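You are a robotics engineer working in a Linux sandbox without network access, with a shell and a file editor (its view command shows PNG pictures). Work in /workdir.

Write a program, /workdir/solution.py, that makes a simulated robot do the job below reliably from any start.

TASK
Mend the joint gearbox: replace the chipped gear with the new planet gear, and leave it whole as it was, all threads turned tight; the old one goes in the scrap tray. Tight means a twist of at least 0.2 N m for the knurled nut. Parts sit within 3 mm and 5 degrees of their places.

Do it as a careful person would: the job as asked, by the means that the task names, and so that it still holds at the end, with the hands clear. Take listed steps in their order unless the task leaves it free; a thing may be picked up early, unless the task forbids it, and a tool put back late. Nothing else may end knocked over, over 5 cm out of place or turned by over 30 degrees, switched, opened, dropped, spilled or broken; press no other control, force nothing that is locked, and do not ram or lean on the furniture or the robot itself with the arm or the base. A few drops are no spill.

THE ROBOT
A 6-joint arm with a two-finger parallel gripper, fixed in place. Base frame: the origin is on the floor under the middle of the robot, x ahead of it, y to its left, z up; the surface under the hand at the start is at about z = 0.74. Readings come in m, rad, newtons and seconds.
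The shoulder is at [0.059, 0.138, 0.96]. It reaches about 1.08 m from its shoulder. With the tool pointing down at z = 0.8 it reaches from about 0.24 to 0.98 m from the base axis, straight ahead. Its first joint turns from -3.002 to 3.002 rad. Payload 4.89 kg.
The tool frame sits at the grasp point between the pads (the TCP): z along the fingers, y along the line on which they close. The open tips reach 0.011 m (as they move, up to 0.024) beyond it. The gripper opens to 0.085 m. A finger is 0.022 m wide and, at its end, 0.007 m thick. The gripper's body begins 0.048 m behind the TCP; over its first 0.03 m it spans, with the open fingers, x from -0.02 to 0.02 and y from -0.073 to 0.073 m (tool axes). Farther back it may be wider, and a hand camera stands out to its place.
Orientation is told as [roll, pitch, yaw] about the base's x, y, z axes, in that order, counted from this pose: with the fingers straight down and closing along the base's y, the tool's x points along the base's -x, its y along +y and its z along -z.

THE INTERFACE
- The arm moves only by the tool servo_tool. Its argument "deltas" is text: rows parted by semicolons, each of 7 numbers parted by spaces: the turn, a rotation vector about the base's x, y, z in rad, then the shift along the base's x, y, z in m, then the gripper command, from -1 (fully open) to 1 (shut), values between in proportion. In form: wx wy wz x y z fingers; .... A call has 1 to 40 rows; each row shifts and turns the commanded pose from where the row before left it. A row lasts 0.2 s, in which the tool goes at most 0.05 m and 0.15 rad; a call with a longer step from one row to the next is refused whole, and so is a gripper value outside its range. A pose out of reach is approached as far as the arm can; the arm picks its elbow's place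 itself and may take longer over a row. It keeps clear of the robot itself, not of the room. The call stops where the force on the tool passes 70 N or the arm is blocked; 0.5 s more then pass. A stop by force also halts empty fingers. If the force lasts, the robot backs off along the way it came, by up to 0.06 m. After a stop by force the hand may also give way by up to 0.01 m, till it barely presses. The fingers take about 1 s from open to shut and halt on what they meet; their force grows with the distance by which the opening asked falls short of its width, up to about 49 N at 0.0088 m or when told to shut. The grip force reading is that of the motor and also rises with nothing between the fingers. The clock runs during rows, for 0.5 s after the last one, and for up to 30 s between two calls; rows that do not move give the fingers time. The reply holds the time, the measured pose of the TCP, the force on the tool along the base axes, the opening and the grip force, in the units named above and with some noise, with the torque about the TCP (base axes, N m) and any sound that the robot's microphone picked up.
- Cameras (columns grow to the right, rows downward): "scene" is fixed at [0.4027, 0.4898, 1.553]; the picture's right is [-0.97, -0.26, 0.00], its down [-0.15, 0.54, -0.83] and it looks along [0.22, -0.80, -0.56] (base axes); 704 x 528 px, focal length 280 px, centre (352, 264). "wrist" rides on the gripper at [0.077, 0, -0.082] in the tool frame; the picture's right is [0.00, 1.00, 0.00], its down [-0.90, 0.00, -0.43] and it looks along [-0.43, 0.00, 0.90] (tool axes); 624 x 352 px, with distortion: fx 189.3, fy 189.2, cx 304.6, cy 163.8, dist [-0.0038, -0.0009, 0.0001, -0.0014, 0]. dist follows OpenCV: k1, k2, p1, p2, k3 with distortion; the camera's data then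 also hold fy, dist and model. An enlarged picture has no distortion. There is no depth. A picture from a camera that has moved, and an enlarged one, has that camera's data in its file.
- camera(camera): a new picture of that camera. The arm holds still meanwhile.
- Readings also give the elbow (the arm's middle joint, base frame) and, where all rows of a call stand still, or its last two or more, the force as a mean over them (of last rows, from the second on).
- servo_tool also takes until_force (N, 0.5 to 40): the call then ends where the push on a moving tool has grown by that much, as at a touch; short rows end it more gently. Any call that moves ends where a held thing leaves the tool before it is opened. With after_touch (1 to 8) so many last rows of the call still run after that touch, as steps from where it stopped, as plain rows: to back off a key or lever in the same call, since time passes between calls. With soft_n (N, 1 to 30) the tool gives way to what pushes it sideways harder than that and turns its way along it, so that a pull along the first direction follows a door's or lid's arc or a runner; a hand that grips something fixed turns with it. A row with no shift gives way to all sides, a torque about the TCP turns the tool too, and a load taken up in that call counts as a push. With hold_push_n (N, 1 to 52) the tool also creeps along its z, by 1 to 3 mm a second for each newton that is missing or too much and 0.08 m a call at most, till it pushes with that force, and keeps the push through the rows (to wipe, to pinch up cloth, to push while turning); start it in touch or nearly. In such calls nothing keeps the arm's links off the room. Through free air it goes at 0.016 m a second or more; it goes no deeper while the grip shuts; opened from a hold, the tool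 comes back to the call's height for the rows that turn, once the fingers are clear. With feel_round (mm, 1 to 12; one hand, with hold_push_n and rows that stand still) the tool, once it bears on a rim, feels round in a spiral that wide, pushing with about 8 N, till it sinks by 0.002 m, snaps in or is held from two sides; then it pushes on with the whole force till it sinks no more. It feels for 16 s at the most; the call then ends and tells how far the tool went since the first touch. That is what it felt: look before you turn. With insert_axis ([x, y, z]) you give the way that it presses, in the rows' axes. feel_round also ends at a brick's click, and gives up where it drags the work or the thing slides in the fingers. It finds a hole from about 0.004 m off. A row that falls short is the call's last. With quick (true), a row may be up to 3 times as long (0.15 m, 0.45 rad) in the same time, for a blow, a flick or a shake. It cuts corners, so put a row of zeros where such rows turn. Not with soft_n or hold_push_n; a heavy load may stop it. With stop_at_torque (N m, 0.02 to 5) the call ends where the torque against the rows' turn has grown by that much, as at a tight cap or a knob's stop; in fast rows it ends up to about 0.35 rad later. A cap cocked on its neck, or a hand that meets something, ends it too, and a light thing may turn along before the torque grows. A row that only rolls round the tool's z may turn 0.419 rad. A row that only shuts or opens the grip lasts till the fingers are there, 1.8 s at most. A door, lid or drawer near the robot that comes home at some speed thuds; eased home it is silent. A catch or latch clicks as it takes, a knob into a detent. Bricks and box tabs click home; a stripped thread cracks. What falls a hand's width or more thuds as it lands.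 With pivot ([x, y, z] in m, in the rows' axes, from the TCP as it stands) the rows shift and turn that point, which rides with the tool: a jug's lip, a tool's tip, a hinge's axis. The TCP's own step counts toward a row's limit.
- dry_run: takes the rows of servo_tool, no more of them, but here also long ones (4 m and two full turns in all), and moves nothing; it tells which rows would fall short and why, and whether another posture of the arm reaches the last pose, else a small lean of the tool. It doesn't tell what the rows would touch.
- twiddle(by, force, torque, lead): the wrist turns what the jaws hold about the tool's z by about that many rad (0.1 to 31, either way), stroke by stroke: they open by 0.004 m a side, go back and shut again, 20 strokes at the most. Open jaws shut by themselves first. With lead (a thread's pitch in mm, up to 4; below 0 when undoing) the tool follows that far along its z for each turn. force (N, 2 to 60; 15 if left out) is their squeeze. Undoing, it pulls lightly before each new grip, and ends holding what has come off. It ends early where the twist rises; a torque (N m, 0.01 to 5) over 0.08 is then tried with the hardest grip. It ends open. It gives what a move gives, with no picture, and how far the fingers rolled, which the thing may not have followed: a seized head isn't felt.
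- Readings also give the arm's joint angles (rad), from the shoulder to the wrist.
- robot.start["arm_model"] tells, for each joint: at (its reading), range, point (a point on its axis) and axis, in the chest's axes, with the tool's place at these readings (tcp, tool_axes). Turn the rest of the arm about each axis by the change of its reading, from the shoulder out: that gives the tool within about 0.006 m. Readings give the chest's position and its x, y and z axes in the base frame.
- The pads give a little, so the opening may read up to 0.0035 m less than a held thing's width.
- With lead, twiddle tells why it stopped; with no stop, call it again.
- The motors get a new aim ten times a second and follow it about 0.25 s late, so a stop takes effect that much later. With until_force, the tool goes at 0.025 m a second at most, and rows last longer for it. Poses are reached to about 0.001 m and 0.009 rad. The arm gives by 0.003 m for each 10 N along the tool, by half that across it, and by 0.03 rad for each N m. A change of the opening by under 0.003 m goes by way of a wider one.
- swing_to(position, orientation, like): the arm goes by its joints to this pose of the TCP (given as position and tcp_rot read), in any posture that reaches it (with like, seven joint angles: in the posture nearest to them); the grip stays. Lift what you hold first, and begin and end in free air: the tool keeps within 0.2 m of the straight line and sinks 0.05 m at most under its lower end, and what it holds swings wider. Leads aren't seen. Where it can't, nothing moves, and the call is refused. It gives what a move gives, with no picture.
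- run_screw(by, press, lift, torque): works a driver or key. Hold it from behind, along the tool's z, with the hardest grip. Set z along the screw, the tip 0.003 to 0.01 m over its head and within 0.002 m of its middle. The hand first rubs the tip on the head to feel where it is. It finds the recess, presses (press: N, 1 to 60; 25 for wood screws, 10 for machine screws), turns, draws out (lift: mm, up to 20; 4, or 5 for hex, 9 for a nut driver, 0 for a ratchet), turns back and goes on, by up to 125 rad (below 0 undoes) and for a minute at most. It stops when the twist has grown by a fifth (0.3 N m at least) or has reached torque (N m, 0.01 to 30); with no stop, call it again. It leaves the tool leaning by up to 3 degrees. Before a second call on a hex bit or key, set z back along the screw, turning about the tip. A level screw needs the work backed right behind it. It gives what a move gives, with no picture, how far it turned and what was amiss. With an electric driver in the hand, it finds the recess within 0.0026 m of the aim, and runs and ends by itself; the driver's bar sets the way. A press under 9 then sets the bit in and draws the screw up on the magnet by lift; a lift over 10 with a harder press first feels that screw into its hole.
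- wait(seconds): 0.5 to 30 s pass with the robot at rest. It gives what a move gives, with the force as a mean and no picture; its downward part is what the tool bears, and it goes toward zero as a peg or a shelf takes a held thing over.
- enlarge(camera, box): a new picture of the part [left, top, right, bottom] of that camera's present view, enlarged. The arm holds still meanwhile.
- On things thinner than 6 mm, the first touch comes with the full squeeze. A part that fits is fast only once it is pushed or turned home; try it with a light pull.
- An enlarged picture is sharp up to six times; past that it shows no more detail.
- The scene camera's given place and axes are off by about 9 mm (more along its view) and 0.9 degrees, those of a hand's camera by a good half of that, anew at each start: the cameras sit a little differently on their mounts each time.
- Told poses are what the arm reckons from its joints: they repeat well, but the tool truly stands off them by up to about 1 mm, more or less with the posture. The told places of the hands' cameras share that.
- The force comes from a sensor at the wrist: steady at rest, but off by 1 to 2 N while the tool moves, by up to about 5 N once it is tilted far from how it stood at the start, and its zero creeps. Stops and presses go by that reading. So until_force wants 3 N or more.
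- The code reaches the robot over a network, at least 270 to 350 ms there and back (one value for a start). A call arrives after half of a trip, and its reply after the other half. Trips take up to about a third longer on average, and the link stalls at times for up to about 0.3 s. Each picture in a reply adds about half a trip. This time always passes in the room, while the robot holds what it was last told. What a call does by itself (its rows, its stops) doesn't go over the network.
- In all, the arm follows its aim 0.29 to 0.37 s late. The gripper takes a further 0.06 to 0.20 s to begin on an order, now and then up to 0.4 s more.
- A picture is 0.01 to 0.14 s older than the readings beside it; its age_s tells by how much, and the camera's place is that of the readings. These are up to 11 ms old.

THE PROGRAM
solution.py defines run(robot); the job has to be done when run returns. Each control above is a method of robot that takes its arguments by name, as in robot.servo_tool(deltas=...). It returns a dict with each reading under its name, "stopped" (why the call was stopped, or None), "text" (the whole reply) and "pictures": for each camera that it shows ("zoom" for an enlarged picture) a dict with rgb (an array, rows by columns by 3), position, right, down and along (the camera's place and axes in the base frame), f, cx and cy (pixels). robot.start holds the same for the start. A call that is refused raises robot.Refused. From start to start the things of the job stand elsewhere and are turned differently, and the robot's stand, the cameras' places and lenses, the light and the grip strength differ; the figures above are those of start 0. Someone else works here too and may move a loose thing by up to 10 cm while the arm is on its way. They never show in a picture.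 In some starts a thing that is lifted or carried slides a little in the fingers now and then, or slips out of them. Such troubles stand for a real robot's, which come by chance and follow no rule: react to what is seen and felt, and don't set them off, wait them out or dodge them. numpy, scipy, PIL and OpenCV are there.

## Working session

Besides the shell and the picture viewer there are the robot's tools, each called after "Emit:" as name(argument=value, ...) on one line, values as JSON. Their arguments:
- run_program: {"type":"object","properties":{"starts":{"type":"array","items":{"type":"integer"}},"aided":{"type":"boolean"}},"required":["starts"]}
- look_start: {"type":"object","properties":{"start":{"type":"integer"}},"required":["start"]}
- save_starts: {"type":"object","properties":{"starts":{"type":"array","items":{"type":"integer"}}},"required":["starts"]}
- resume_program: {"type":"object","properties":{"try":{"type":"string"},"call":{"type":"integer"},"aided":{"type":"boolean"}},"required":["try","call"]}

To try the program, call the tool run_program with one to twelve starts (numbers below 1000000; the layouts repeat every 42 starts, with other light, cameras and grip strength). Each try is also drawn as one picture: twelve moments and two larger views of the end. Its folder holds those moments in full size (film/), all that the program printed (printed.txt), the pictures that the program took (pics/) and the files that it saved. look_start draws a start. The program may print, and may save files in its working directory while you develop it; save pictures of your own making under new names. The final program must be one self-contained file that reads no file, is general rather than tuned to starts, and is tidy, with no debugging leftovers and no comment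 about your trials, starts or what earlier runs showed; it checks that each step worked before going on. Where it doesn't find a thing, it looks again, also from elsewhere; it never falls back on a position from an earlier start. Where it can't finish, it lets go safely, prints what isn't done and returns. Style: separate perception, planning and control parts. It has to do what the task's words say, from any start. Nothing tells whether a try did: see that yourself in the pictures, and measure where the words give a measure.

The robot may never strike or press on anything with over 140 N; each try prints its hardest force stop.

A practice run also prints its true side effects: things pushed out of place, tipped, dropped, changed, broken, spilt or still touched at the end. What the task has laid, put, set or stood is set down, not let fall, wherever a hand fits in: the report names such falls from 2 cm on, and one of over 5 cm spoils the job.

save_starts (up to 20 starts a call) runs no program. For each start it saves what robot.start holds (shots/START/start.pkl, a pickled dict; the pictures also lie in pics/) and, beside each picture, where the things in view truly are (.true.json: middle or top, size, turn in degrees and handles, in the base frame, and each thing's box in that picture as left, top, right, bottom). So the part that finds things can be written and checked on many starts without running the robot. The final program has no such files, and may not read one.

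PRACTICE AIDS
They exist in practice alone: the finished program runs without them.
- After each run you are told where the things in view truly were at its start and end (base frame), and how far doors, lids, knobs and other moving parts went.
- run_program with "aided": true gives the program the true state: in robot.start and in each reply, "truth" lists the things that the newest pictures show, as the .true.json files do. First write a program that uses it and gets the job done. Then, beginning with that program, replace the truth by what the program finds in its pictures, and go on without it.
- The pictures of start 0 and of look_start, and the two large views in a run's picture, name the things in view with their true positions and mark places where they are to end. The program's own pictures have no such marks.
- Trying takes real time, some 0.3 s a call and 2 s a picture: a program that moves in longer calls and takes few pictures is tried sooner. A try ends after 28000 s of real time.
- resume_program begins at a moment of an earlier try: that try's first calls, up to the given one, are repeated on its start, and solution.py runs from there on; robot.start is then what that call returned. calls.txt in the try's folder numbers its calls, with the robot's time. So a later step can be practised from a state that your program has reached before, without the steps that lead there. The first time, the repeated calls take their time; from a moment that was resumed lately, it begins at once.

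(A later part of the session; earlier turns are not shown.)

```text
#402 t912 travel<examine<screw_down [600.2 158.9 902.3] [ 0.2 -0.2  1.2] F [0.2 0.3 0.4] Tz 0.0 o37.3/0 
   L61 fit_standing knurled nut [600.4 158.9 840. ] y-8.9 t[0. 0.] S0.91 d [ 0.2  0.1 -0.1] TRUE [600. 159.] z0.84 y-179.0 t0
The gearbox is mended.
#404 t914 open_to<withdraw<<module> [600.3 158.9 902.2] [ 0.2 -0.1  1.2] F [-0.2  0.3  0.6] Tz -0.01 o49.2/0 
#405 t916 travel<withdraw<<module> [ 499.5  227.2 1040.5] [ 0.1 -0.3  1.2] F [ 0.3 -0.3  0.3] Tz -0.01 o49.2/0

start 4: the program ran to its end; ended at 894 s after 390 calls; force stops 0; side effects: none; picture: runs/011_start4/film.png
truly, at the start (base frame, m): sun gear middle [0.69, 0.277, 0.809], turned -90.0 degrees; planet gear middle [0.734, 0.415, 0.751], turned -134.0 degrees; planet gear middle [0.708, 0.246, 0.809], turned -75.0 degrees; planet gear middle [0.708, 0.309, 0.809], turned -75.0 degrees; ring gear middle [0.69, 0.278, 0.831], turned -90.0 degrees; bearing cover middle [0.707, 0.277, 0.843], turned -90.0 degrees; knurled nut middle [0.769, 0.277, 0.848], turned -90.0 degrees; knurled nut middle [0.65, 0.346, 0.848], turned -90.0 degrees; knurled nut middle [0.65, 0.209, 0.848], turned -90.0 degrees; chipped gear middle [0.654, 0.276, 0.809], turned -75.0 degrees; scrap top [0.637, 0.037, 0.744], turned -54.0 degrees; scrap tray middle [0.637, 0.037, 0.755], turned -54.0 degrees
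truly, at the end (base frame, m): sun gear middle [0.69, 0.277, 0.809], turned -90.0 degrees; planet gear middle [0.654, 0.277, 0.809], turned -135.0 degrees; planet gear middle [0.708, 0.247, 0.809], turned -75.0 degrees; planet gear middle [0.708, 0.309, 0.809], turned -75.0 degrees; ring gear middle [0.69, 0.277, 0.831], turned -90.0 degrees; bearing cover middle [0.707, 0.277, 0.843], turned -90.0 degrees; knurled nut middle [0.769, 0.277, 0.848], turned 177.0 degrees; knurled nut middle [0.651, 0.346, 0.848], turned 165.0 degrees; knurled nut middle [0.651, 0.209, 0.848], turned 180.0 degrees; chipped gear middle [0.637, 0.036, 0.755], turned -68.0 degrees; scrap top [0.637, 0.037, 0.744], turned -54.0 degrees; scrap tray middle [0.637, 0.037, 0.755], turned -54.0 degrees
0.4  0.4] Tz 0.02 o34.7/0 
#370 t848 stroke<screw_down<persist [649.4 208.  868.1] [   0.    -0.3 -156.3] F [-0.3  0.4  0.6] Tz 0.03 o25.5/24 
#371 t852 wind_back<screw_down<persist [649.5 207.8 868.4] [ -0.1   0.  170.4] F [-0.7 -0.3  0.7] Tz 0.02 o34.3/0 
#372 t858 stroke<screw_down<persist [650.  208.  867.5] [   0.1   -0.3 -156.2] F [ 3.9  3.8 -2.3] Tz 0.0 o25.2/22 
#373 t863 wind_back<screw_down<persist [649.  207.5 867.2] [  0.   -0.1 170.5] F [-0.6  0.2 -0.3] Tz 0.01 o34.3/0 
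#374 t867 stroke<screw_down<persist [650.7 207.3 866.5] [  0.1  -0.4 -46.2] F [0.2 0.  0.8] Tz -0.2 o25.2/22 stopped in row 12: the torque grew by the amount asked; the commanded pose is now the measured one
#375 t869 tighten<screw_down<persist [650.  207.5 867.1] [ 0.1 -0.5 69.6] F [-0.4  0.4  0.7] Tz 0.01 o34.3/0 
#376 t871 tighten<screw_down<persist [649.8 207.7 867.2] [ 0.1 -0.5 69.5] F [-1.5  0.9  0.7] Tz -0.01 o25.2/47 
#377 t872 tighten<screw_down<persist [649.8 207.7 867.1] [ 0.4 -0.5 65. ] F [-1.8  1.1  1.8] Tz 0.34 o25.2/47 
#378 t874 tighten<screw_down<persist [649.8 207.7 867.1] [ 0.3 -0.4 60.1] F [-3.7 -1.3  0.7] Tz 0.33 o25.2/47 
#379 t875 tighten<screw_down<persist [649.7 207.7 867. ] [ 0.2 -0.5 54.7] F [-1.3  0.4  1. ] Tz 0.42 o25.2/47 
#380 t877 tighten<screw_down<persist [649.7 207.8 866.9] [ 0.3 -0.4 49.9] F [-4.5 -0.2  1.7] Tz 0.48 o25.2/46 
#381 t878 tighten<screw_down<persist [649.7 207.8 866.8] [ 0.2 -0.6 44.6] F [-3.2 -0.9  0.3] Tz 0.53 o25.5/46 
#382 t881 tighten<screw_down<persist [650.  207.8 866.1] [ 0.2 -0.4 39. ] F [ 0.5 -0.4 -3.5] Tz 0.23 o25.5/47 
#383 t882 tighten<screw_down<persist [650.1 208.  865.8] [ 0.1 -0.3 34.4] F [-1.1  0.2 -2.9] Tz 0.49 o25.9/47 
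#384 t884 tighten<screw_down<persist [650.3 208.1 865.6] [ 0.1 -0.3 28.9] F [-0.5  0.9 -3.7] Tz 0.41 o25.9/47 
#385 t887 open_to<examine<screw_down [650.1 208.2 864.7] [ 0.1 -0.3 28.2] F [-0.4  0.2  0.4] Tz 0.01 o37.4/0 
#386 t888 rise<travel<examine [649.9 207.6 892.2] [ 0.1 -0.5 28.2] F [-0.4  0.5  0.3] Tz -0.01 o37.4/0 
#387 t890 travel<examine<screw_down [649.7 208.  902.7] [-0.1 -0.6  0.4] F [-0.5  0.1  0.4] Tz -0.01 o37.4/0 
   L54 fit_standing knurled nut [649.4 207.8 840.3] y-9.9 t[0. 0.] S0.94 d [-0.  -0.1 -0.1] TRUE [651. 209.] z0.84 y180.0 t0
The gearbox is mended.
#389 t892 open_to<withdraw<<module> [649.7 208.  902.6] [ 0.  -0.5  0.5] F [-0.6  0.   0.3] Tz -0.01 o49.7/0 
#390 t894 travel<withdraw<<module> [ 549.6  276.2 1040.6] [-0.1 -0.5  0.5] F [-0.9  0.2  0.7] Tz -0.01 o49.7/0

start 5: the program ran to its end; ended at 925 s after 400 calls; force stops 0; side effects: none; picture: runs/011_start5/film.png
truly, at the start (base frame, m): sun gear middle [0.64, 0.277, 0.809], turned -90.0 degrees; planet gear middle [0.692, 0.458, 0.751], turned 150.0 degrees; planet gear middle [0.658, 0.246, 0.809], turned -75.0 degrees; planet gear middle [0.658, 0.309, 0.809], turned -75.0 degrees; ring gear middle [0.64, 0.278, 0.831], turned -90.0 degrees; bearing cover middle [0.657, 0.277, 0.843], turned -90.0 degrees; knurled nut middle [0.719, 0.277, 0.848], turned -90.0 degrees; knurled nut middle [0.6, 0.346, 0.848], turned -90.0 degrees; knurled nut middle [0.6, 0.209, 0.848], turned -90.0 degrees; chipped gear middle [0.604, 0.276, 0.809], turned -75.0 degrees; scrap top [0.594, 0.104, 0.744], turned 152.0 degrees
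truly, at the end (base frame, m): sun gear middle [0.64, 0.277, 0.809], turned -90.0 degrees; planet gear middle [0.604, 0.277, 0.809], turned 165.0 degrees; planet gear middle [0.658, 0.246, 0.809], turned -75.0 degrees; planet gear middle [0.658, 0.309, 0.809], turned -75.0 degrees; ring gear middle [0.64, 0.278, 0.831], turned -90.0 degrees; bearing cover middle [0.657, 0.278, 0.843], turned -90.0 degrees; knurled nut middle [0.719, 0.278, 0.848], turned 178.0 degrees; knurled nut middle [0.6, 0.346, 0.848], turned 163.0 degrees; knurled nut middle [0.6, 0.209, 0.848], turned -179.0 degrees; chipped gear middle [0.594, 0.103, 0.755], turned -74.0 degrees; scrap top [0.594, 0.104, 0.744], turned 152.0 degrees; scrap tray middle [0.594, 0.104, 0.755], turned 152.0 degrees
.1 -155.2] F [-0.4 -0.8  1. ] Tz -0.04 o25.2/25 
#380 t889 wind_back<screw_down<persist [600.6 209.9 867.3] [  0.1  -0.1 170.8] F [-0.5 -0.4  0.7] Tz 0.01 o34.5/0 
#381 t892 stroke<screw_down<persist [600.5 209.5 866.6] [  0.1   0.1 -50.1] F [0.2 0.6 0.7] Tz -0.28 o25.2/25 stopped in row 13: the torque grew by the amount asked; the commanded pose is now the measured one
#382 t895 tighten<screw_down<persist [600.8 209.5 866.9] [ 0.2  0.  69.9] F [-0.8 -0.7  0.7] Tz 0.0 o34.5/0 
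#383 t897 tighten<screw_down<persist [600.7 209.6 867. ] [ 0.3  0.  69.9] F [-1.1  1.2  0.2] Tz 0.02 o25.2/46 
#384 t899 tighten<screw_down<persist [600.8 209.6 867. ] [ 0.3  0.1 65.3] F [-1.1 -0.4  0.5] Tz 0.32 o25.2/46 
#385 t900 tighten<screw_down<persist [600.8 209.6 866.9] [ 0.3  0.  60.1] F [-1.  -0.5  0.4] Tz 0.4 o25.2/46 
#386 t902 tighten<screw_down<persist [600.9 209.7 866.8] [ 0.2  0.1 55.4] F [-0.5 -1.   0.3] Tz 0.38 o25.2/46 
#387 t903 tighten<screw_down<persist [600.9 209.7 866.7] [ 0.2  0.  50.1] F [-1.3 -0.9  0.2] Tz 0.51 o25.2/46 
#388 t905 tighten<screw_down<persist [600.9 209.7 866.5] [ 0.2 -0.2 45.2] F [ 3.2 -0.1  0.6] Tz 0.57 o25.2/46 
#389 t907 tighten<screw_down<persist [600.9 209.6 866.2] [ 0.2  0.2 39.9] F [-0.5 -0.5  0.6] Tz 0.47 o25.5/46 
#390 t909 tighten<screw_down<persist [600.8 209.6 866.1] [ 0.2  0.2 34.3] F [-1.2 -0.4 -1. ] Tz 0.27 o26.1/46 
#391 t911 tighten<screw_down<persist [600.7 209.5 866.1] [ 0.1  0.2 29.2] F [ 0.   0.4 -2.5] Tz 0.27 o26.1/46 
#392 t912 tighten<screw_down<persist [600.8 209.5 866.1] [ 0.1  0.3 24. ] F [-1.4 -0.2 -2.8] Tz 0.24 o25.5/46 
#393 t914 tighten<screw_down<persist [600.8 209.5 866.1] [ 0.   0.4 18.6] F [-1.3 -0.6 -2.6] Tz 0.15 o25.2/46 
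#394 t915 tighten<screw_down<persist [601.  209.5 866.2] [ 0.   0.4 13.9] F [ 0.3 -0.5 -3.7] Tz 0.49 o25.2/46 
#395 t918 open_to<examine<screw_down [600.5 209.3 867. ] [ 0.1  0.3 13.2] F [-1.1 -0.4  0.6] Tz -0.02 o38.0/0 
#396 t919 rise<travel<examine [600.1 209.3 891.7] [ 0.1  0.2 13.2] F [-0.7  0.1 -0.3] Tz -0.03 o38.0/0 
#397 t920 travel<examine<screw_down [601.  209.7 902.7] [0.1 0.1 0.7] F [-1.4 -0.9 -0.2] Tz -0.04 o38.0/0 
   L61 fit_standing knurled nut [600.4 209.8 840.5] y11.3 t[0. 0.] S0.94 d [ 0.2 -0.1  0.1] TRUE [600. 209.] z0.84 y-179.0 t0
The gearbox is mended.
#399 t923 open_to<withdraw<<module> [600.9 209.6 902.5] [0.1 0.1 0.7] F [-0.6 -1.1  0.2] Tz -0.04 o49.9/0 
#400 t925 travel<withdraw<<module> [ 499.7  278.5 1040.8] [0.  0.  0.7] F [-0.9 -0.6  1. ] Tz -0.03 o49.9/0

start 6: the program ran to its end; ended at 876 s after 387 calls; force stops 0; side effects: none; picture: runs/011_start6/film.png
truly, at the start (base frame, m): sun gear middle [0.79, 0.077, 0.809], turned -90.0 degrees; planet gear middle [0.678, 0.14, 0.751], turned -154.0 degrees; planet gear middle [0.808, 0.046, 0.809], turned -75.0 degrees; ring gear middle [0.79, 0.078, 0.831], turned -90.0 degrees; bearing cover middle [0.807, 0.077, 0.843], turned -90.0 degrees; knurled nut middle [0.869, 0.077, 0.848], turned -90.0 degrees; knurled nut middle [0.75, 0.146, 0.848], turned -90.0 degrees; knurled nut middle [0.75, 0.009, 0.848], turned -90.0 degrees; chipped gear middle [0.754, 0.076, 0.809], turned -75.0 degrees; scrap top [0.785, -0.228, 0.744], turned -90.0 degrees
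truly, at the end (base frame, m): sun gear middle [0.79, 0.077, 0.809], turned -90.0 degrees; planet gear middle [0.754, 0.077, 0.809], turned -165.0 degrees; planet gear middle [0.808, 0.046, 0.809], turned -75.0 degrees; planet gear middle [0.808, 0.109, 0.809], turned -75.0 degrees; ring gear middle [0.79, 0.077, 0.831], turned -90.0 degrees; bearing cover middle [0.807, 0.078, 0.843], turned -90.0 degrees; knurled nut middle [0.869, 0.078, 0.848], turned -168.0 degrees; knurled nut middle [0.751, 0.146, 0.848], turned -171.0 degrees; knurled nut middle [0.75, 0.009, 0.848], turned -161.0 degrees; chipped gear middle [0.786, -0.229, 0.755], turned -75.0 degrees; scrap top [0.785, -0.228, 0.744], turned -90.0 degrees; scrap tray middle [0.785, -0.228, 0.755], turned -90.0 degrees; leaflet middle [1.037, 0.171, 0.873], turned -92.0 degrees
 [  0.   -0.1 -63.9] F [-0.6  1.7  0.9] Tz -0.22 o25.2/19 stopped in row 12: the torque grew by the amount asked; the commanded pose is now the measured one
#367 t842 tighten<screw_down<persist [750.8   9.4 866.5] [ 0.1 -0.2 71.9] F [-0.1  0.2  0. ] Tz 0.0 o34.3/0 
#368 t844 tighten<screw_down<persist [750.7   9.5 866.6] [ 0.1 -0.2 71.8] F [-2.8  1.3  1. ] Tz -0.01 o26.0/38 
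#369 t845 tighten<screw_down<persist [750.7   9.5 866.5] [ 0.1 -0.2 67.4] F [0.9 0.9 0.3] Tz 0.28 o26.0/38 
#370 t847 tighten<screw_down<persist [750.7   9.6 866.4] [ 0.1 -0.2 62.4] F [-0.2 -0.5 -0.2] Tz 0.31 o26.0/38 
#371 t848 tighten<screw_down<persist [750.7   9.6 866. ] [ 0.  -0.2 57. ] F [0.3 0.2 0.1] Tz 0.24 o25.6/38 
#372 t850 tighten<screw_down<persist [750.6   9.7 865.8] [ 0.  -0.2 51.8] F [0.5 0.6 0.3] Tz 0.15 o25.2/38 
#373 t853 tighten<screw_down<persist [750.8   9.8 865.8] [ 0.  -0.2 46.6] F [-1.6  1.2  0.2] Tz 0.21 o25.2/38 
#374 t854 tighten<screw_down<persist [750.8   9.8 865.8] [ 0.1 -0.2 41.6] F [ 1.3 -1.1 -1.6] Tz 0.33 o25.2/37 
#375 t856 tighten<screw_down<persist [750.8   9.8 865.9] [ 0.  -0.2 36.9] F [2.1 3.  0.4] Tz 0.51 o25.2/38 
#376 t858 tighten<screw_down<persist [750.9   9.7 865.9] [ 0.  -0.3 31.3] F [ 0.3 -0.2 -1.4] Tz 0.21 o25.6/38 
#377 t860 tighten<screw_down<persist [750.7   9.6 865.9] [ 0.  -0.3 26.4] F [ 0.  -0.4 -3.2] Tz 0.52 o25.6/38 
#378 t862 tighten<screw_down<persist [750.8   9.6 865.8] [ 0.  -0.3 20.9] F [ 1.9  1.  -3.5] Tz 0.42 o26.0/38 
#379 t863 tighten<screw_down<persist [750.6   9.5 865.8] [ 0.  -0.2 15.7] F [-1.  -0.5 -4.3] Tz 0.35 o25.6/38 
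#380 t865 tighten<screw_down<persist [750.9   9.5 865.8] [ 0.  -0.1 10.3] F [-0.4  0.4 -2.7] Tz 0.19 o25.6/38 
#381 t866 tighten<screw_down<persist [750.9   9.5 865.9] [ 0.1 -0.3  5.3] F [ 3.2  0.  -4.2] Tz 0.33 o25.2/38 
#382 t869 open_to<examine<screw_down [750.8   9.5 864.2] [ 0.1 -0.3  5.1] F [-0.9 -0.1  0.5] Tz 0.01 o37.9/0 
#383 t871 rise<travel<examine [750.3   9.6 891.3] [ 0.1 -0.3  5. ] F [ 0.6  0.7 -0.5] Tz -0.02 o37.9/0 
#384 t872 travel<examine<screw_down [750.3   9.6 901.7] [-0.4 -0.2  2.1] F [-0.1  1.   0.5] Tz -0.01 o37.9/0 
   L52 fit_standing knurled nut [750.3   9.3 839.8] y9.9 t[0. 0.] S0.94 d [ 0.2  0.  -0. ] TRUE [750.   9.] z0.84 y-161.0 t0
The gearbox is mended.
#386 t874 open_to<withdraw<<module> [750.4   9.8 901.7] [-0.4 -0.2  2.2] F [0.2 0.7 0.3] Tz -0.02 o49.9/0 
#387 t876 travel<withdraw<<module> [ 650.    78.1 1040.5] [ 0.1 -0.1  1.7] F [-0.1  0.2  0.1] Tz -0.01 o49.9/0

start 7: the program ran to its end; ended at 863 s after 392 calls; force stops 0; side effects: none; picture: runs/011_start7/film.png
truly, at the start (base frame, m): sun gear middle [0.64, 0.227, 0.809], turned -90.0 degrees; planet gear middle [0.539, 0.08, 0.751], turned -178.0 degrees; planet gear middle [0.658, 0.196, 0.809], turned -75.0 degrees; planet gear middle [0.658, 0.259, 0.809], turned -75.0 degrees; ring gear middle [0.64, 0.228, 0.831], turned -90.0 degrees; bearing cover middle [0.657, 0.227, 0.843], turned -90.0 degrees; knurled nut middle [0.719, 0.227, 0.848], turned -90.0 degrees; knurled nut middle [0.6, 0.296, 0.848], turned -90.0 degrees; knurled nut middle [0.6, 0.159, 0.848], turned -90.0 degrees; chipped gear middle [0.604, 0.226, 0.809], turned -75.0 degrees; scrap top [0.635, -0.078, 0.744], turned -90.0 degrees; scrap tray middle [0.635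, -0.078, 0.755], turned -90.0 degrees
truly, at the end (base frame, m): sun gear middle [0.64, 0.227, 0.809], turned -90.0 degrees; planet gear middle [0.604, 0.227, 0.809], turned -165.0 degrees; planet gear middle [0.658, 0.196, 0.809], turned -75.0 degrees; planet gear middle [0.658, 0.259, 0.809], turned -75.0 degrees; ring gear middle [0.64, 0.228, 0.831], turned -90.0 degrees; bearing cover middle [0.658, 0.228, 0.843], turned -90.0 degrees; knurled nut middle [0.719, 0.227, 0.848], turned -178.0 degrees; knurled nut middle [0.601, 0.296, 0.848], turned 176.0 degrees; knurled nut middle [0.601, 0.159, 0.848], turned -171.0 degrees; chipped gear middle [0.636, -0.078, 0.755], turned -74.0 degrees; scrap top [0.635, -0.078, 0.744], turned -90.0 degrees; scrap tray middle [0.635, -0.078, 0.755], turned -90.0 degrees
  0.2  -0.1 166. ] F [ 0.5 -0.4  0. ] Tz 0.01 o34.8/0 
#372 t831 stroke<screw_down<persist [600.2 159.1 866.6] [  0.   -0.1 -47.9] F [-0.5 -0.7  0. ] Tz -0.07 o25.6/18 stopped in row 12: the torque grew by the amount asked; the commanded pose is now the measured one
#373 t833 tighten<screw_down<persist [600.1 159.2 866.7] [ 0.3 -0.2 69. ] F [-0.1 -1.2 -0.7] Tz 0.01 o34.8/0 
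#374 t835 tighten<screw_down<persist [600.4 159.1 866.8] [ 0.2 -0.2 68.9] F [ 2.4 -1.2 -0.2] Tz 0.0 o25.2/40 
#375 t836 tighten<screw_down<persist [600.4 159.1 866.8] [ 0.1 -0.2 64. ] F [-0.2 -0.6  0.1] Tz 0.14 o25.2/39 
#376 t838 tighten<screw_down<persist [600.4 159.1 866.8] [ 0.1 -0.2 59. ] F [-1.5 -1.5  1.4] Tz 0.15 o25.2/40 
#377 t839 tighten<screw_down<persist [600.5 159.1 866.7] [ 0.1 -0.2 53.8] F [-0.3 -1.5  0.1] Tz 0.16 o25.2/40 
#378 t841 tighten<screw_down<persist [600.5 159.1 866.7] [ 0.  -0.2 48.7] F [-1.4 -0.5  1. ] Tz 0.24 o25.2/40 
#379 t842 tighten<screw_down<persist [600.5 159.2 866.6] [ 0.  -0.2 43.6] F [-0.2 -0.4 -0.5] Tz 0.3 o25.2/40 
#380 t844 tighten<screw_down<persist [600.6 159.2 866.5] [ 0.  -0.2 38.7] F [ 0.  -0.3 -0.3] Tz 0.37 o24.8/40 
#381 t845 tighten<screw_down<persist [600.6 159.2 866.5] [ 0.  -0.2 33.7] F [ 1.5 -0.7 -0.4] Tz 0.48 o25.2/40 
#382 t846 tighten<screw_down<persist [600.6 159.1 866.4] [ 0.  -0.3 28.5] F [-0.3 -0.8  0. ] Tz 0.51 o25.2/40 
#383 t848 tighten<screw_down<persist [600.5 159.  866.3] [ 0.2 -0.3 23.2] F [2.6 0.4 0.1] Tz 0.54 o25.6/40 
#384 t850 tighten<screw_down<persist [600.5 159.  866.1] [ 0.1 -0.2 18.1] F [-0.1 -1.3  0.4] Tz 0.31 o25.6/39 
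#385 t852 tighten<screw_down<persist [600.7 159.  865.9] [ 0.1 -0.2 12.5] F [ 1.  -1.3 -4.5] Tz 0.2 o26.0/40 
#386 t854 tighten<screw_down<persist [600.9 159.  865.9] [ 0.1 -0.2  7.5] F [ 0.5  0.  -4.2] Tz 0.35 o26.0/40 
#387 t856 open_to<examine<screw_down [600.9 159.  864.9] [ 0.1 -0.2  7.2] F [-0.1 -1.  -0.2] Tz 0.01 o37.6/0 
#388 t857 rise<travel<examine [600.2 159.  890.9] [ 0.1 -0.2  7.2] F [-0.1 -1.  -0.4] Tz 0.0 o37.6/0 
#389 t858 travel<examine<screw_down [599.9 158.8 901.9] [ 0.1 -0.2 -0.2] F [ 0.6 -0.4 -0.5] Tz -0.01 o37.6/0 
   L53 fit_standing knurled nut [600.6 159.1 840.2] y-0.5 t[0. 0.] S0.90 d [0.1 0.4 0.4] TRUE [601. 159.] z0.84 y-171.0 t0
The gearbox is mended.
#391 t860 open_to<withdraw<<module> [599.9 158.8 901.8] [ 0.1 -0.2 -0.2] F [ 0.2 -0.6 -0.3] Tz 0.0 o49.6/0 
#392 t862 travel<withdraw<<module> [ 499.7  227.5 1039.4] [ 0.  -0.3 -0.2] F [-0.3 -0.9 -0.4] Tz 0.0 o49.6/0

start 8: the program ran to its end; ended at 905 s after 390 calls; force stops 0; side effects: none; picture: runs/011_start8/film.png
truly, at the start (base frame, m): planet gear middle [0.644, -0.03, 0.751], turned -122.0 degrees; planet gear middle [0.808, 0.096, 0.809], turned -75.0 degrees; planet gear middle [0.808, 0.159, 0.809], turned -75.0 degrees; ring gear middle [0.79, 0.128, 0.831], turned -90.0 degrees; bearing cover middle [0.807, 0.127, 0.843], turned -90.0 degrees; knurled nut middle [0.869, 0.127, 0.848], turned -90.0 degrees; knurled nut middle [0.75, 0.196, 0.848], turned -90.0 degrees; knurled nut middle [0.75, 0.059, 0.848], turned -90.0 degrees; chipped gear middle [0.754, 0.126, 0.809], turned -75.0 degrees; scrap top [0.785, -0.178, 0.744], turned -90.0 degrees
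truly, at the end (base frame, m): sun gear middle [0.79, 0.127, 0.809], turned -90.0 degrees; planet gear middle [0.754, 0.128, 0.809], turned -135.0 degrees; planet gear middle [0.808, 0.096, 0.809], turned -75.0 degrees; planet gear middle [0.808, 0.159, 0.809], turned -75.0 degrees; ring gear middle [0.79, 0.127, 0.831], turned -90.0 degrees; bearing cover middle [0.807, 0.127, 0.843], turned -90.0 degrees; knurled nut middle [0.869, 0.127, 0.848], turned -169.0 degrees; knurled nut middle [0.75, 0.196, 0.848], turned -174.0 degrees; knurled nut middle [0.75, 0.059, 0.848], turned -165.0 degrees; chipped gear middle [0.785, -0.178, 0.755], turned -75.0 degrees; scrap top [0.785, -0.178, 0.744], turned -90.0 degrees; scrap tray middle [0.785, -0.178, 0.755], turned -90.0 degrees
8. ] [   0.    -0.3 -169.6] F [0.5 0.2 0. ] Tz -0.03 o25.6/19 
#370 t870 wind_back<screw_down<persist [749.8  59.7 868.3] [  0.1  -0.2 156.9] F [0.4 0.3 0.5] Tz 0.02 o34.4/0 
#371 t874 stroke<screw_down<persist [750.4  59.4 868. ] [ -0.1  -0.2 -64. ] F [1.8 1.6 0.6] Tz -0.23 o25.3/21 stopped in row 13: the torque grew by the amount asked; the commanded pose is now the measured one
#372 t876 tighten<screw_down<persist [750.3  59.5 868. ] [ 0.  -0.4 69.7] F [0.1 1.  0. ] Tz 0.01 o34.4/0 
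#373 t878 tighten<screw_down<persist [750.4  59.5 868.1] [ 0.  -0.4 69.6] F [ 2.1  0.4 -0.2] Tz 0.02 o26.0/42 
#374 t880 tighten<screw_down<persist [750.4  59.4 868.1] [ 0.1 -0.4 64.8] F [1.8 0.1 0.1] Tz 0.2 o26.0/42 
#375 t881 tighten<screw_down<persist [750.4  59.5 868. ] [ 0.  -0.4 59.8] F [ 0.7  1.1 -0.2] Tz 0.29 o26.0/42 
#376 t883 tighten<screw_down<persist [750.5  59.5 868. ] [ 0.  -0.4 54.5] F [2.2 0.7 0.2] Tz 0.23 o25.6/42 
#377 t885 tighten<screw_down<persist [750.5  59.5 868. ] [ 0.  -0.5 49.3] F [ 1.8  0.8 -0.1] Tz 0.22 o25.3/42 
#378 t886 tighten<screw_down<persist [750.6  59.6 868. ] [ 0.  -0.5 44.6] F [1.  0.5 0. ] Tz 0.34 o25.3/42 
#379 t888 tighten<screw_down<persist [750.7  59.6 868. ] [ 0.  -0.5 39.5] F [ 0.2  1.1 -0.3] Tz 0.42 o25.3/41 
#380 t889 tighten<screw_down<persist [750.7  59.6 868. ] [ 0.  -0.2 34.4] F [-0.3  1.2  0.7] Tz 0.55 o25.3/42 
#381 t891 tighten<screw_down<persist [750.7  59.5 868.1] [ 0.1 -0.3 29.3] F [0.8 0.4 0. ] Tz 0.4 o25.6/42 
#382 t893 tighten<screw_down<persist [750.4  59.3 868.1] [ 0.1 -0.4 23.8] F [-0.3  1.6  0.6] Tz 0.5 o25.6/42 
#383 t894 tighten<screw_down<persist [750.6  59.3 868. ] [ 0.1 -0.5 18.9] F [ 0.5  1.  -0.1] Tz 0.39 o26.0/42 
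#384 t896 tighten<screw_down<persist [750.3  59.3 867.8] [ 0.  -0.3 13.3] F [1.6 1.6 0.5] Tz 0.31 o26.0/41 
#385 t898 open_to<examine<screw_down [750.3  59.3 867.8] [-0.1 -0.2 12.6] F [ 0.1  1.1 -0.3] Tz 0.0 o37.6/0 
#386 t899 rise<travel<examine [750.5  59.3 892.3] [-0.1 -0.3 12.6] F [ 0.6  0.7 -0.4] Tz -0.01 o37.6/0 
#387 t900 travel<examine<screw_down [750.   59.5 902.5] [-0.1 -0.2  0.5] F [ 0.   0.5 -0.7] Tz -0.02 o37.6/0 
   L52 fit_standing knurled nut [750.1  59.7 841.2] y-13.9 t[0. 0.] S0.89 d [ 0.2  0.1 -0. ] TRUE [750.  59.] z0.84 y-165.0 t0
The gearbox is mended.
#389 t902 open_to<withdraw<<module> [750.1  59.4 902.6] [-0.1 -0.2  0.5] F [ 0.3  0.5 -0.4] Tz -0.01 o49.6/0 
#390 t904 travel<withdraw<<module> [ 649.8  127.9 1040.6] [-0.1 -0.3  0.5] F [ 0.5  1.4 -0.8] Tz -0.02 o49.6/0

start 9: the program ran to its end; ended at 896 s after 402 calls; force stops 0; side effects: none; picture: runs/011_start9/film.png
truly, at the start (base frame, m): sun gear middle [0.69, 0.127, 0.809], turned -90.0 degrees; planet gear middle [0.581, -0.157, 0.751], turned 177.0 degrees; planet gear middle [0.708, 0.159, 0.809], turned -75.0 degrees; ring gear middle [0.69, 0.128, 0.831], turned -90.0 degrees; bearing cover middle [0.707, 0.127, 0.843], turned -90.0 degrees; knurled nut middle [0.769, 0.127, 0.848], turned -90.0 degrees; knurled nut middle [0.65, 0.196, 0.848], turned -90.0 degrees; knurled nut middle [0.65, 0.059, 0.848], turned -90.0 degrees; chipped gear middle [0.654, 0.126, 0.809], turned -75.0 degrees; scrap top [0.769, -0.026, 0.744], turned -153.0 degrees
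truly, at the end (base frame, m): sun gear middle [0.69, 0.127, 0.809], turned -90.0 degrees; planet gear middle [0.654, 0.128, 0.809], turned 165.0 degrees; planet gear middle [0.708, 0.096, 0.809], turned -75.0 degrees; planet gear middle [0.708, 0.159, 0.809], turned -75.0 degrees; ring gear middle [0.69, 0.127, 0.831], turned -90.0 degrees; bearing cover middle [0.707, 0.127, 0.843], turned -90.0 degrees; knurled nut middle [0.769, 0.128, 0.848], turned -168.0 degrees; knurled nut middle [0.65, 0.196, 0.848], turned -176.0 degrees; knurled nut middle [0.65, 0.059, 0.848], turned -161.0 degrees; chipped gear middle [0.769, -0.027, 0.755], turned -75.0 degrees; scrap top [0.769, -0.026, 0.744], turned -153.0 degrees; scrap tray middle [0.769, -0.026, 0.755], turned -153.0 degrees
 [  0.1  -0.1 155.9] F [ 1.1 -0.1  1.4] Tz 0.03 o34.3/0 
#382 t859 stroke<screw_down<persist [650.5  59.2 866.5] [  -0.1    0.1 -170.7] F [0.4 3.4 1. ] Tz 0.04 o25.2/17 
#383 t864 wind_back<screw_down<persist [650.6  59.  866.5] [  0.4  -0.1 155.9] F [1.  0.  1.2] Tz 0.01 o34.3/0 
#384 t867 stroke<screw_down<persist [650.4  59.  866.2] [  0.4   0.  -59.3] F [ 1.9 -1.1  1.9] Tz -0.15 o25.2/23 stopped in row 12: the torque grew by the amount asked; the commanded pose is now the measured one
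#385 t870 tighten<screw_down<persist [650.2  59.1 866.1] [ 0.4  0.2 70. ] F [ 1.1 -0.2  0.8] Tz 0.0 o34.3/0 
#386 t871 tighten<screw_down<persist [650.4  59.1 866.3] [ 0.3  0.2 69.9] F [0.8 0.  2.9] Tz -0.01 o25.7/45 
#387 t873 tighten<screw_down<persist [650.4  59.1 866.2] [ 0.2  0.2 65.2] F [ 0.6 -0.3  2. ] Tz 0.24 o25.7/45 
#388 t874 tighten<screw_down<persist [650.4  59.1 866. ] [ 0.1  0.2 59.9] F [0.2 0.  2. ] Tz 0.15 o25.7/45 
#389 t876 tighten<screw_down<persist [650.4  59.1 865.9] [ 0.1  0.1 55. ] F [ 1.  -0.6  1.3] Tz 0.25 o25.2/44 
#390 t878 tighten<screw_down<persist [650.4  59.1 865.9] [ 0.1  0.1 49.9] F [-0.5 -0.1  2.6] Tz 0.36 o24.8/44 
#391 t879 tighten<screw_down<persist [650.5  59.2 865.9] [ 0.1  0.1 44.9] F [ 2.3 -0.4  0.8] Tz 0.4 o25.2/45 
#392 t881 tighten<screw_down<persist [650.5  59.2 865.9] [ 0.1  0.  39.7] F [ 1.8 -1.1  1.2] Tz 0.39 o25.2/45 
#393 t882 tighten<screw_down<persist [650.6  59.3 865.8] [ 0.1  0.  34.7] F [ 0.7 -0.4  1.9] Tz 0.54 o25.2/45 
#394 t884 tighten<screw_down<persist [650.7  59.3 865.8] [ 0.  -0.1 29.6] F [3.2 0.1 0.9] Tz 0.58 o25.7/45 
#395 t885 tighten<screw_down<persist [650.6  59.2 865.7] [ 0.1  0.2 24.1] F [ 0.9 -0.7  1.3] Tz 0.45 o25.7/45 
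#396 t887 tighten<screw_down<persist [650.8  59.2 865.6] [ 0.1  0.1 18.7] F [ 1.6 -1.8  1.1] Tz 0.3 o26.0/45 
#397 t888 open_to<examine<screw_down [649.8  59.1 865.8] [ 0.2  0.1 18. ] F [ 1.1 -0.2  0.9] Tz 0.01 o37.6/0 
#398 t890 rise<travel<examine [649.6  59.  889.9] [ 0.1  0.1 18. ] F [ 0.9 -0.2  0.5] Tz -0.01 o37.6/0 
#399 t891 travel<examine<screw_down [650.2  59.2 900.8] [0.1 0.1 0.8] F [ 0.8 -0.5  0.5] Tz -0.01 o37.6/0 
   L60 fit_standing knurled nut [650.5  59.  839.5] y9.2 t[0. 0.] S0.91 d [ 0.2 -0.   0.1] TRUE [650.  59.] z0.84 y-161.0 t0
The gearbox is mended.
#401 t894 open_to<withdraw<<module> [650.1  59.3 900.8] [0.1 0.1 0.8] F [ 0.8 -0.4  0.7] Tz 0.01 o49.6/0 
#402 t895 travel<withdraw<<module> [ 549.6  127.1 1039.8] [ 0.1 -0.1  0.8] F [ 1.4 -0.6  0.8] Tz 0.02 o49.6/0

start 10: the program ran to its end; ended at 59 s after 36 calls; force stops 0; side effects: none; picture: runs/011_start10/film.png
truly, at the start (base frame, m): sun gear middle [0.79, 0.227, 0.809], turned -90.0 degrees; planet gear middle [0.683, 0.17, 0.751], turned -34.0 degrees; planet gear middle [0.808, 0.259, 0.809], turned -75.0 degrees; ring gear middle [0.79, 0.227, 0.831], turned -90.0 degrees; bearing cover middle [0.807, 0.227, 0.843], turned -90.0 degrees; knurled nut middle [0.869, 0.227, 0.848], turned -90.0 degrees; knurled nut middle [0.75, 0.296, 0.848], turned -90.0 degrees; knurled nut middle [0.75, 0.159, 0.848], turned -90.0 degrees; chipped gear middle [0.754, 0.226, 0.809], turned -75.0 degrees; scrap top [0.785, -0.078, 0.744], turned -90.0 degrees
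truly, at the end (base frame, m): sun gear middle [0.79, 0.227, 0.809], turned -90.0 degrees; planet gear middle [0.683, 0.17, 0.751], turned -34.0 degrees; planet gear middle [0.808, 0.196, 0.809], turned -75.0 degrees; planet gear middle [0.808, 0.259, 0.809], turned -75.0 degrees; ring gear middle [0.79, 0.227, 0.831], turned -90.0 degrees; bearing cover middle [0.807, 0.227, 0.843], turned -90.0 degrees; knurled nut middle [0.869, 0.227, 0.848], turned -90.0 degrees; knurled nut middle [0.75, 0.296, 0.848], turned -90.0 degrees; knurled nut middle [0.75, 0.159, 0.848], turned -90.0 degrees; chipped gear middle [0.754, 0.226, 0.809], turned -75.0 degrees; scrap top [0.785, -0.078, 0.744], turned -90.0 degrees; leaflet middle [1.079, 0.307, 0.873], turned -88.0 degrees; scrap tray middle [0.785, -0.078, 0.755], turned -90.0 degrees
tanding ring hub [788.8 227.5 793.9] y0.0 t[0. 0.] S0.72 d [ 2.5 -2.5 -4.1] 
   L8 fit_standing ring hub [793.  233.4 800.2] y0.0 t[0. 0.] S0.51 d [6.7 3.4 2.2] 
   L9 fit_standing ring hub [790.6 230.2 794. ] y0.0 t[0. 0.] S0.96 d [ 4.3  0.2 -4. ] 
   L10 fit_standing ring hub [782.4 228.4 801.2] y0.0 t[0. 0.] S0.50 d [-3.9 -1.6  3.2] 
CAL None
#20 t32 take_stock<<module><_run_code [785.8 230.4 973.1] [ 0.   0.1 -0.3] F [ 0.  -0.4 -0.1] Tz -0.04 o85.1/0 
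#22 t34 take_stock<<module><_run_code [846.2 230.2 913.5] [0.  0.2 0.2] F [-0.3 -0.3  0.1] Tz 0.0 o85.1/0 
#24 t38 take_stock<<module><_run_code [790.3 257.5 917.9] [-0.2 17.  80.2] F [0.4 0.4 0.2] Tz -0.03 o85.1/0 
#26 t41 take_stock<<module><_run_code [786.5 230.2 903.5] [ -0.2  -0.1 114.8] F [-0.1  0.2 -0.1] Tz -0.01 o85.1/0 
#28 t44 take_stock<<module><_run_code [841.8 191.8 933.1] [ 0.1 -0.1 28.7] F [-0.4 -0.3 -0.4] Tz -0.01 o85.1/0 
#30 t50 take_stock<<module><_run_code [785.4 228.9 902.8] [   0.    -0.3 -114.5] F [ 0.3 -0.5  0.2] Tz -0.03 o85.1/0 
#32 t52 take_stock<<module><_run_code [790.7 202.8 918.1] [  0.   17.1 -80.5] F [ 0.  -1.1 -1.4] Tz -0.02 o85.1/0 
#34 t56 take_stock<<module><_run_code [785.3 229.8 903.6] [0.1 0.3 0.2] F [ 0.1 -0.6  0.4] Tz 0.0 o85.1/0 
   L11 fit_standing ring hub [786.5 228.8 797.7] y0.0 t[0. 0.] S0.62 d [ 0.2 -1.3 -0.3] 
   L12 fit_standing ring hub [789.3 228.3 793.6] y0.0 t[0. 0.] S1.00 d [ 3.  -1.7 -4.4] 
   L13 fit_standing ring hub [788.7 224.9 794.5] y0.0 t[0. 0.] S0.98 d [ 2.4 -5.1 -3.5] 
   L14 fit_standing ring hub [791.5 221.6 799.7] y0.0 t[0. 0.] S0.54 d [ 5.2 -8.4  1.7] 
   L15 fit_standing ring hub [788.  223.9 800.4] y0.0 t[0. 0.] S0.59 d [ 1.7 -6.1  2.4] 
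   L16 fit_standing ring hub [793.1 233.3 800.2] y0.0 t[0. 0.] S0.54 d [6.7 3.3 2.2] 
   L17 fit_standing ring hub [790.5 230.2 794.2] y0.0 t[0. 0.] S0.95 d [ 4.2  0.2 -3.8] 
   L18 fit_standing ring hub [788.7 228.5 793.1] y0.0 t[0. 0.] S0.71 d [ 2.4 -1.5 -4.9] 
CAL None
Stopped: the hand's camera could not be calibrated. Not done: find the gearbox, the new gear and the scrap tray; take off nut 1; take off nut 2; take off nut 3; take off the bearing cover; take off the ring gear; put the chipped gear in the scrap tray; put in the new planet gear; put back the ring gear; put back the bearing cover; put back nut 1 and turn it tight; put back nut 2 and turn it tight; put back nut 3 and turn it tight.
#36 t58 open_to<withdraw<<module> [785.4 229.7 903.6] [0.1 0.3 0.1] F [ 0.  -0.6  0.4] Tz 0.01 o85.1/0

start 11: the program ran to its end; ended at 414 s after 173 calls; force stops 0; side effects: none; picture: runs/011_start11/film.png
truly, at the start (base frame, m): sun gear middle [0.74, 0.227, 0.809], turned -90.0 degrees; planet gear middle [0.673, 0.138, 0.751], turned -73.0 degrees; planet gear middle [0.758, 0.196, 0.809], turned -75.0 degrees; planet gear middle [0.758, 0.259, 0.809], turned -75.0 degrees; ring gear middle [0.74, 0.228, 0.831], turned -90.0 degrees; bearing cover middle [0.757, 0.227, 0.843], turned -90.0 degrees; knurled nut middle [0.819, 0.227, 0.848], turned -90.0 degrees; knurled nut middle [0.7, 0.296, 0.848], turned -90.0 degrees; knurled nut middle [0.7, 0.159, 0.848], turned -90.0 degrees; chipped gear middle [0.704, 0.226, 0.809], turned -75.0 degrees; scrap top [0.685, 0.012, 0.744], turned -6.0 degrees; scrap tray middle [0.685, 0.012, 0.755], turned -6.0 degrees
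truly, at the end (base frame, m): sun gear middle [0.74, 0.227, 0.809], turned -90.0 degrees; planet gear middle [0.673, 0.138, 0.751], turned -73.0 degrees; planet gear middle [0.758, 0.196, 0.809], turned -75.0 degrees; planet gear middle [0.758, 0.259, 0.809], turned -75.0 degrees; ring gear middle [0.658, 0.508, 0.773], turned -90.0 degrees; bearing cover middle [0.545, 0.3, 0.751], turned -90.0 degrees; knurled nut middle [0.736, 0.408, 0.748], turned -135.0 degrees; knurled nut middle [0.652, 0.375, 0.748], turned -142.0 degrees; knurled nut middle [0.58, 0.14, 0.748], turned -129.0 degrees; chipped gear middle [0.686, 0.012, 0.755], turned -74.0 degrees; scrap top [0.685, 0.012, 0.744], turned -6.0 degrees; scrap tray middle [0.685, 0.012, 0.755], turned -6.0 degrees
 by as much as was asked; the commanded pose now lies on the ro
#160 t394 open_to<let_go<set_down [686.4  13.1 779.7] [0.1 0.1 0.1] F [-0.2 -0.2 -0.7] Tz 0.02 o27.2/0 
#161 t395 rise<travel<find_tray [686.2  13.1 804.1] [0.1 0.  0.1] F [ 0.2  0.1 -0.7] Tz 0.0 o27.2/0 
#162 t397 travel<find_tray<put_in_tray [705.5  12.9 880.6] [0.1 0.  0.1] F [-0.4 -0.1 -0.7] Tz -0.02 o27.2/0 
   L26 fit_standing scrap tray [686.1  12.9 740.1] y-6.1 t[0. 0.] S1.00 d [ 0.1  0.1 -0.1] TRUE [685.  12.] z0.74 y-6.0 t0
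#164 t400 open_to<read_planets<fit_new_gear [705.6  12.8 880.4] [0.1 0.1 0.1] F [-0.1 -0.2 -0.9] Tz -0.01 o85.1/0 
#165 t402 travel<read_planets<fit_new_gear [770.3 228.  900.2] [-0.3  0.2  0.1] F [-0.2 -0.3 -0.8] Tz 0.02 o85.1/0 
   L27 fit_standing planet gear [707.1 227.4 798.5] y18.0 t[0. 0.] S0.04 d [ 3.2 -0.3 -0. ] TRUE [758. 196.] z0.798 y-75.0 t0
   L27 fit_standing chipped gear [707.5 224.9 798.5] y11.9 t[0. 0.] S0.05 d [ 3.7 -2.8 -0. ] TRUE [686.  12.] z0.744 y-74.0 t0
   L27 fit_standing planet gear [758.8 196.9 798.4] y-14.7 t[0. 0.] S0.92 d [ 0.8  0.1 -0.1] TRUE [758. 196.] z0.798 y-75.0 t0
   L27 fit_standing chipped gear [758.5 197.  798.5] y0.5 t[0. 0.] S0.32 d [ 0.5  0.2 -0. ] TRUE [686.  12.] z0.744 y-74.0 t0
   L27 fit_standing planet gear [758.5 259.4 798.4] y15.3 t[0. 0.] S0.90 d [ 0.8  0.3 -0.1] TRUE [758. 259.] z0.798 y-75.0 t0
   L27 fit_standing chipped gear [758.1 259.3 798.5] y0.7 t[0. 0.] S0.29 d [ 0.4  0.1 -0. ] TRUE [686.  12.] z0.744 y-74.0 t0
#167 t405 open_to<examine<locate [770.3 227.6 900.7] [-0.2  0.2  0.1] F [ 0.  -0.1 -0.8] Tz 0.01 o27.2/0 
#168 t407 travel<examine<locate [675.5 141.  891.8] [-0.1  0.   0.1] F [ 0.3  0.  -0.9] Tz 0.0 o27.2/0 
#169 t408 travel<examine<locate [675.6 140.9 862.5] [-0.1  0.1  0.1] F [ 0.3  0.  -0.7] Tz 0.03 o26.9/0 
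   L28 fit_standing planet gear [673.9 139.  739.5] y-102.9 t[0. 0.] S0.97 d [-1.5 -2.  -1. ] TRUE [673. 138.] z0.74 y-73.0 t0
Stopped: there is no room to grip the planet gear. Not done: put in the new planet gear; put back the ring gear; put back the bearing cover; put back nut 1 and turn it tight; put back nut 2 and turn it tight; put back nut 3 and turn it tight.
#171 t410 open_to<withdraw<<module> [675.6 140.9 862.6] [-0.1  0.   0.1] F [ 0.3 -0.2 -0.3] Tz 0.02 o38.9/0 
#172 t412 rise<travel<withdraw [675.8 141.  865.7] [-0.1  0.   0.1] F [ 0.1  0.  -0.5] Tz 0.02 o39.2/0 
#173 t414 travel<withdraw<<module> [ 599.5  227.9 1041.2] [-0.2 -0.1  0.1] F [ 0.1 -0.3 -0.6] Tz 0.02 o39.2/0

start 18: the program ran to its end; ended at 902 s after 386 calls; force stops 0; side effects: none; picture: runs/011_start18/film.png
truly, at the start (base frame, m): sun gear middle [0.64, 0.277, 0.809], turned -90.0 degrees; planet gear middle [0.404, 0.18, 0.751], turned 98.0 degrees; planet gear middle [0.658, 0.246, 0.809], turned -75.0 degrees; planet gear middle [0.658, 0.309, 0.809], turned -75.0 degrees; ring gear middle [0.64, 0.277, 0.831], turned -90.0 degrees; bearing cover middle [0.657, 0.277, 0.843], turned -90.0 degrees; knurled nut middle [0.719, 0.277, 0.848], turned -90.0 degrees; knurled nut middle [0.6, 0.346, 0.848], turned -90.0 degrees; knurled nut middle [0.6, 0.209, 0.848], turned -90.0 degrees; chipped gear middle [0.604, 0.276, 0.809], turned -75.0 degrees; scrap top [0.635, -0.028, 0.744], turned -90.0 degrees; scrap tray middle [0.635, -0.028, 0.755], turned -90.0 degrees
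truly, at the end (base frame, m): sun gear middle [0.64, 0.277, 0.809], turned -90.0 degrees; planet gear middle [0.604, 0.278, 0.809], turned 105.0 degrees; planet gear middle [0.658, 0.246, 0.809], turned -75.0 degrees; planet gear middle [0.658, 0.309, 0.809], turned -75.0 degrees; ring gear middle [0.64, 0.277, 0.831], turned -90.0 degrees; bearing cover middle [0.657, 0.277, 0.843], turned -90.0 degrees; knurled nut middle [0.719, 0.277, 0.848], turned -178.0 degrees; knurled nut middle [0.601, 0.346, 0.848], turned 165.0 degrees; knurled nut middle [0.601, 0.209, 0.848], turned -176.0 degrees; chipped gear middle [0.635, -0.029, 0.755], turned -73.0 degrees; scrap top [0.635, -0.028, 0.744], turned -90.0 degrees; scrap tray middle [0.635, -0.028, 0.755], turned -90.0 degrees
] F [-0.8  0.4  0.7] Tz -0.01 o26.0/18 
#366 t853 wind_back<screw_down<persist [600.1 209.3 870.5] [ -0.2   0.  171.3] F [0.4 0.9 0.4] Tz 0.02 o34.8/0 
#367 t858 stroke<screw_down<persist [600.3 209.  869.7] [  -0.1   -0.1 -155.4] F [-0.6  0.7 -3.1] Tz -0.02 o25.6/19 
#368 t863 wind_back<screw_down<persist [600.3 209.3 869.4] [ -0.3  -0.2 170.9] F [-1.   0.4 -0.1] Tz -0.02 o34.8/0 
#369 t868 stroke<screw_down<persist [600.4 209.1 868.5] [   0.    -0.2 -155.3] F [-1.8  1.8 -0.3] Tz 0.02 o25.2/19 
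#370 t874 wind_back<screw_down<persist [600.2 209.3 868.4] [  0.   -0.2 170.7] F [0.  0.  0.2] Tz 0.02 o34.4/0 
#371 t877 stroke<screw_down<persist [600.7 209.  868. ] [ -0.1  -0.2 -44.2] F [0.2 0.5 1. ] Tz -0.19 o25.2/21 stopped in row 12: the torque grew by the amount asked; the commanded pose is now the measured one
#372 t880 tighten<screw_down<persist [600.4 209.  867.7] [ 0.  -0.3 69.7] F [-0.4  0.4 -0.1] Tz 0.01 o34.8/0 
#373 t881 tighten<screw_down<persist [600.3 209.  867.8] [ 0.  -0.3 69.7] F [0.1 1.3 0. ] Tz 0.01 o25.6/39 
#374 t883 tighten<screw_down<persist [600.4 209.  867.8] [ 0.  -0.2 64.8] F [-2.5  1.2  2.1] Tz 0.3 o25.6/39 
#375 t884 tighten<screw_down<persist [600.4 209.  867.8] [ 0.  -0.2 60. ] F [-1.6  1.7  0.9] Tz 0.35 o25.6/39 
#376 t886 tighten<screw_down<persist [600.3 209.  867.7] [ 0.  -0.2 54.7] F [1.4 0.  0.3] Tz 0.3 o25.6/39 
#377 t888 tighten<screw_down<persist [600.4 209.  867.7] [ 0.1 -0.2 49.9] F [-2.3  0.3  1.6] Tz 0.51 o25.6/38 
#378 t889 tighten<screw_down<persist [600.4 209.  867.6] [ 0.  -0.2 44.9] F [-0.3  0.3 -0.1] Tz 0.51 o25.6/39 
#379 t891 tighten<screw_down<persist [600.5 209.1 867.6] [ 0.1 -0.2 39.5] F [-1.1  0.2  1.1] Tz 0.49 o26.0/39 
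#380 t892 tighten<screw_down<persist [600.6 209.2 867.5] [ 0.  -0.2 34.1] F [1.6 0.7 0.1] Tz 0.3 o26.0/38 
#381 t894 open_to<examine<screw_down [600.6 209.2 867.5] [ 0.1 -0.2 33.3] F [0.2 1.1 0.5] Tz 0.02 o37.6/0 
#382 t895 rise<travel<examine [600.1 209.  892.4] [ 0.1 -0.3 33.3] F [-0.4  1.2  0. ] Tz -0.02 o37.6/0 
#383 t897 travel<examine<screw_down [600.7 208.3 903. ] [ 0.1 -0.3  0.5] F [-0.8 -0.2  0.4] Tz -0.02 o37.6/0 
   L54 fit_standing knurled nut [600.  208.9 841.4] y13.8 t[0. 0.] S0.93 d [-0.3  0.1  0.1] TRUE [601. 209.] z0.84 y-176.0 t0
The gearbox is mended.
#385 t900 open_to<withdraw<<module> [600.6 208.3 902.8] [ 0.1 -0.3  0.6] F [-0.7  0.   0.2] Tz -0.01 o49.6/0 
#386 t902 travel<withdraw<<module> [ 500.2  277.6 1041.2] [ 0.  -0.1  0.6] F [-0.6  0.  -0.6] Tz -0.01 o49.6/0
```

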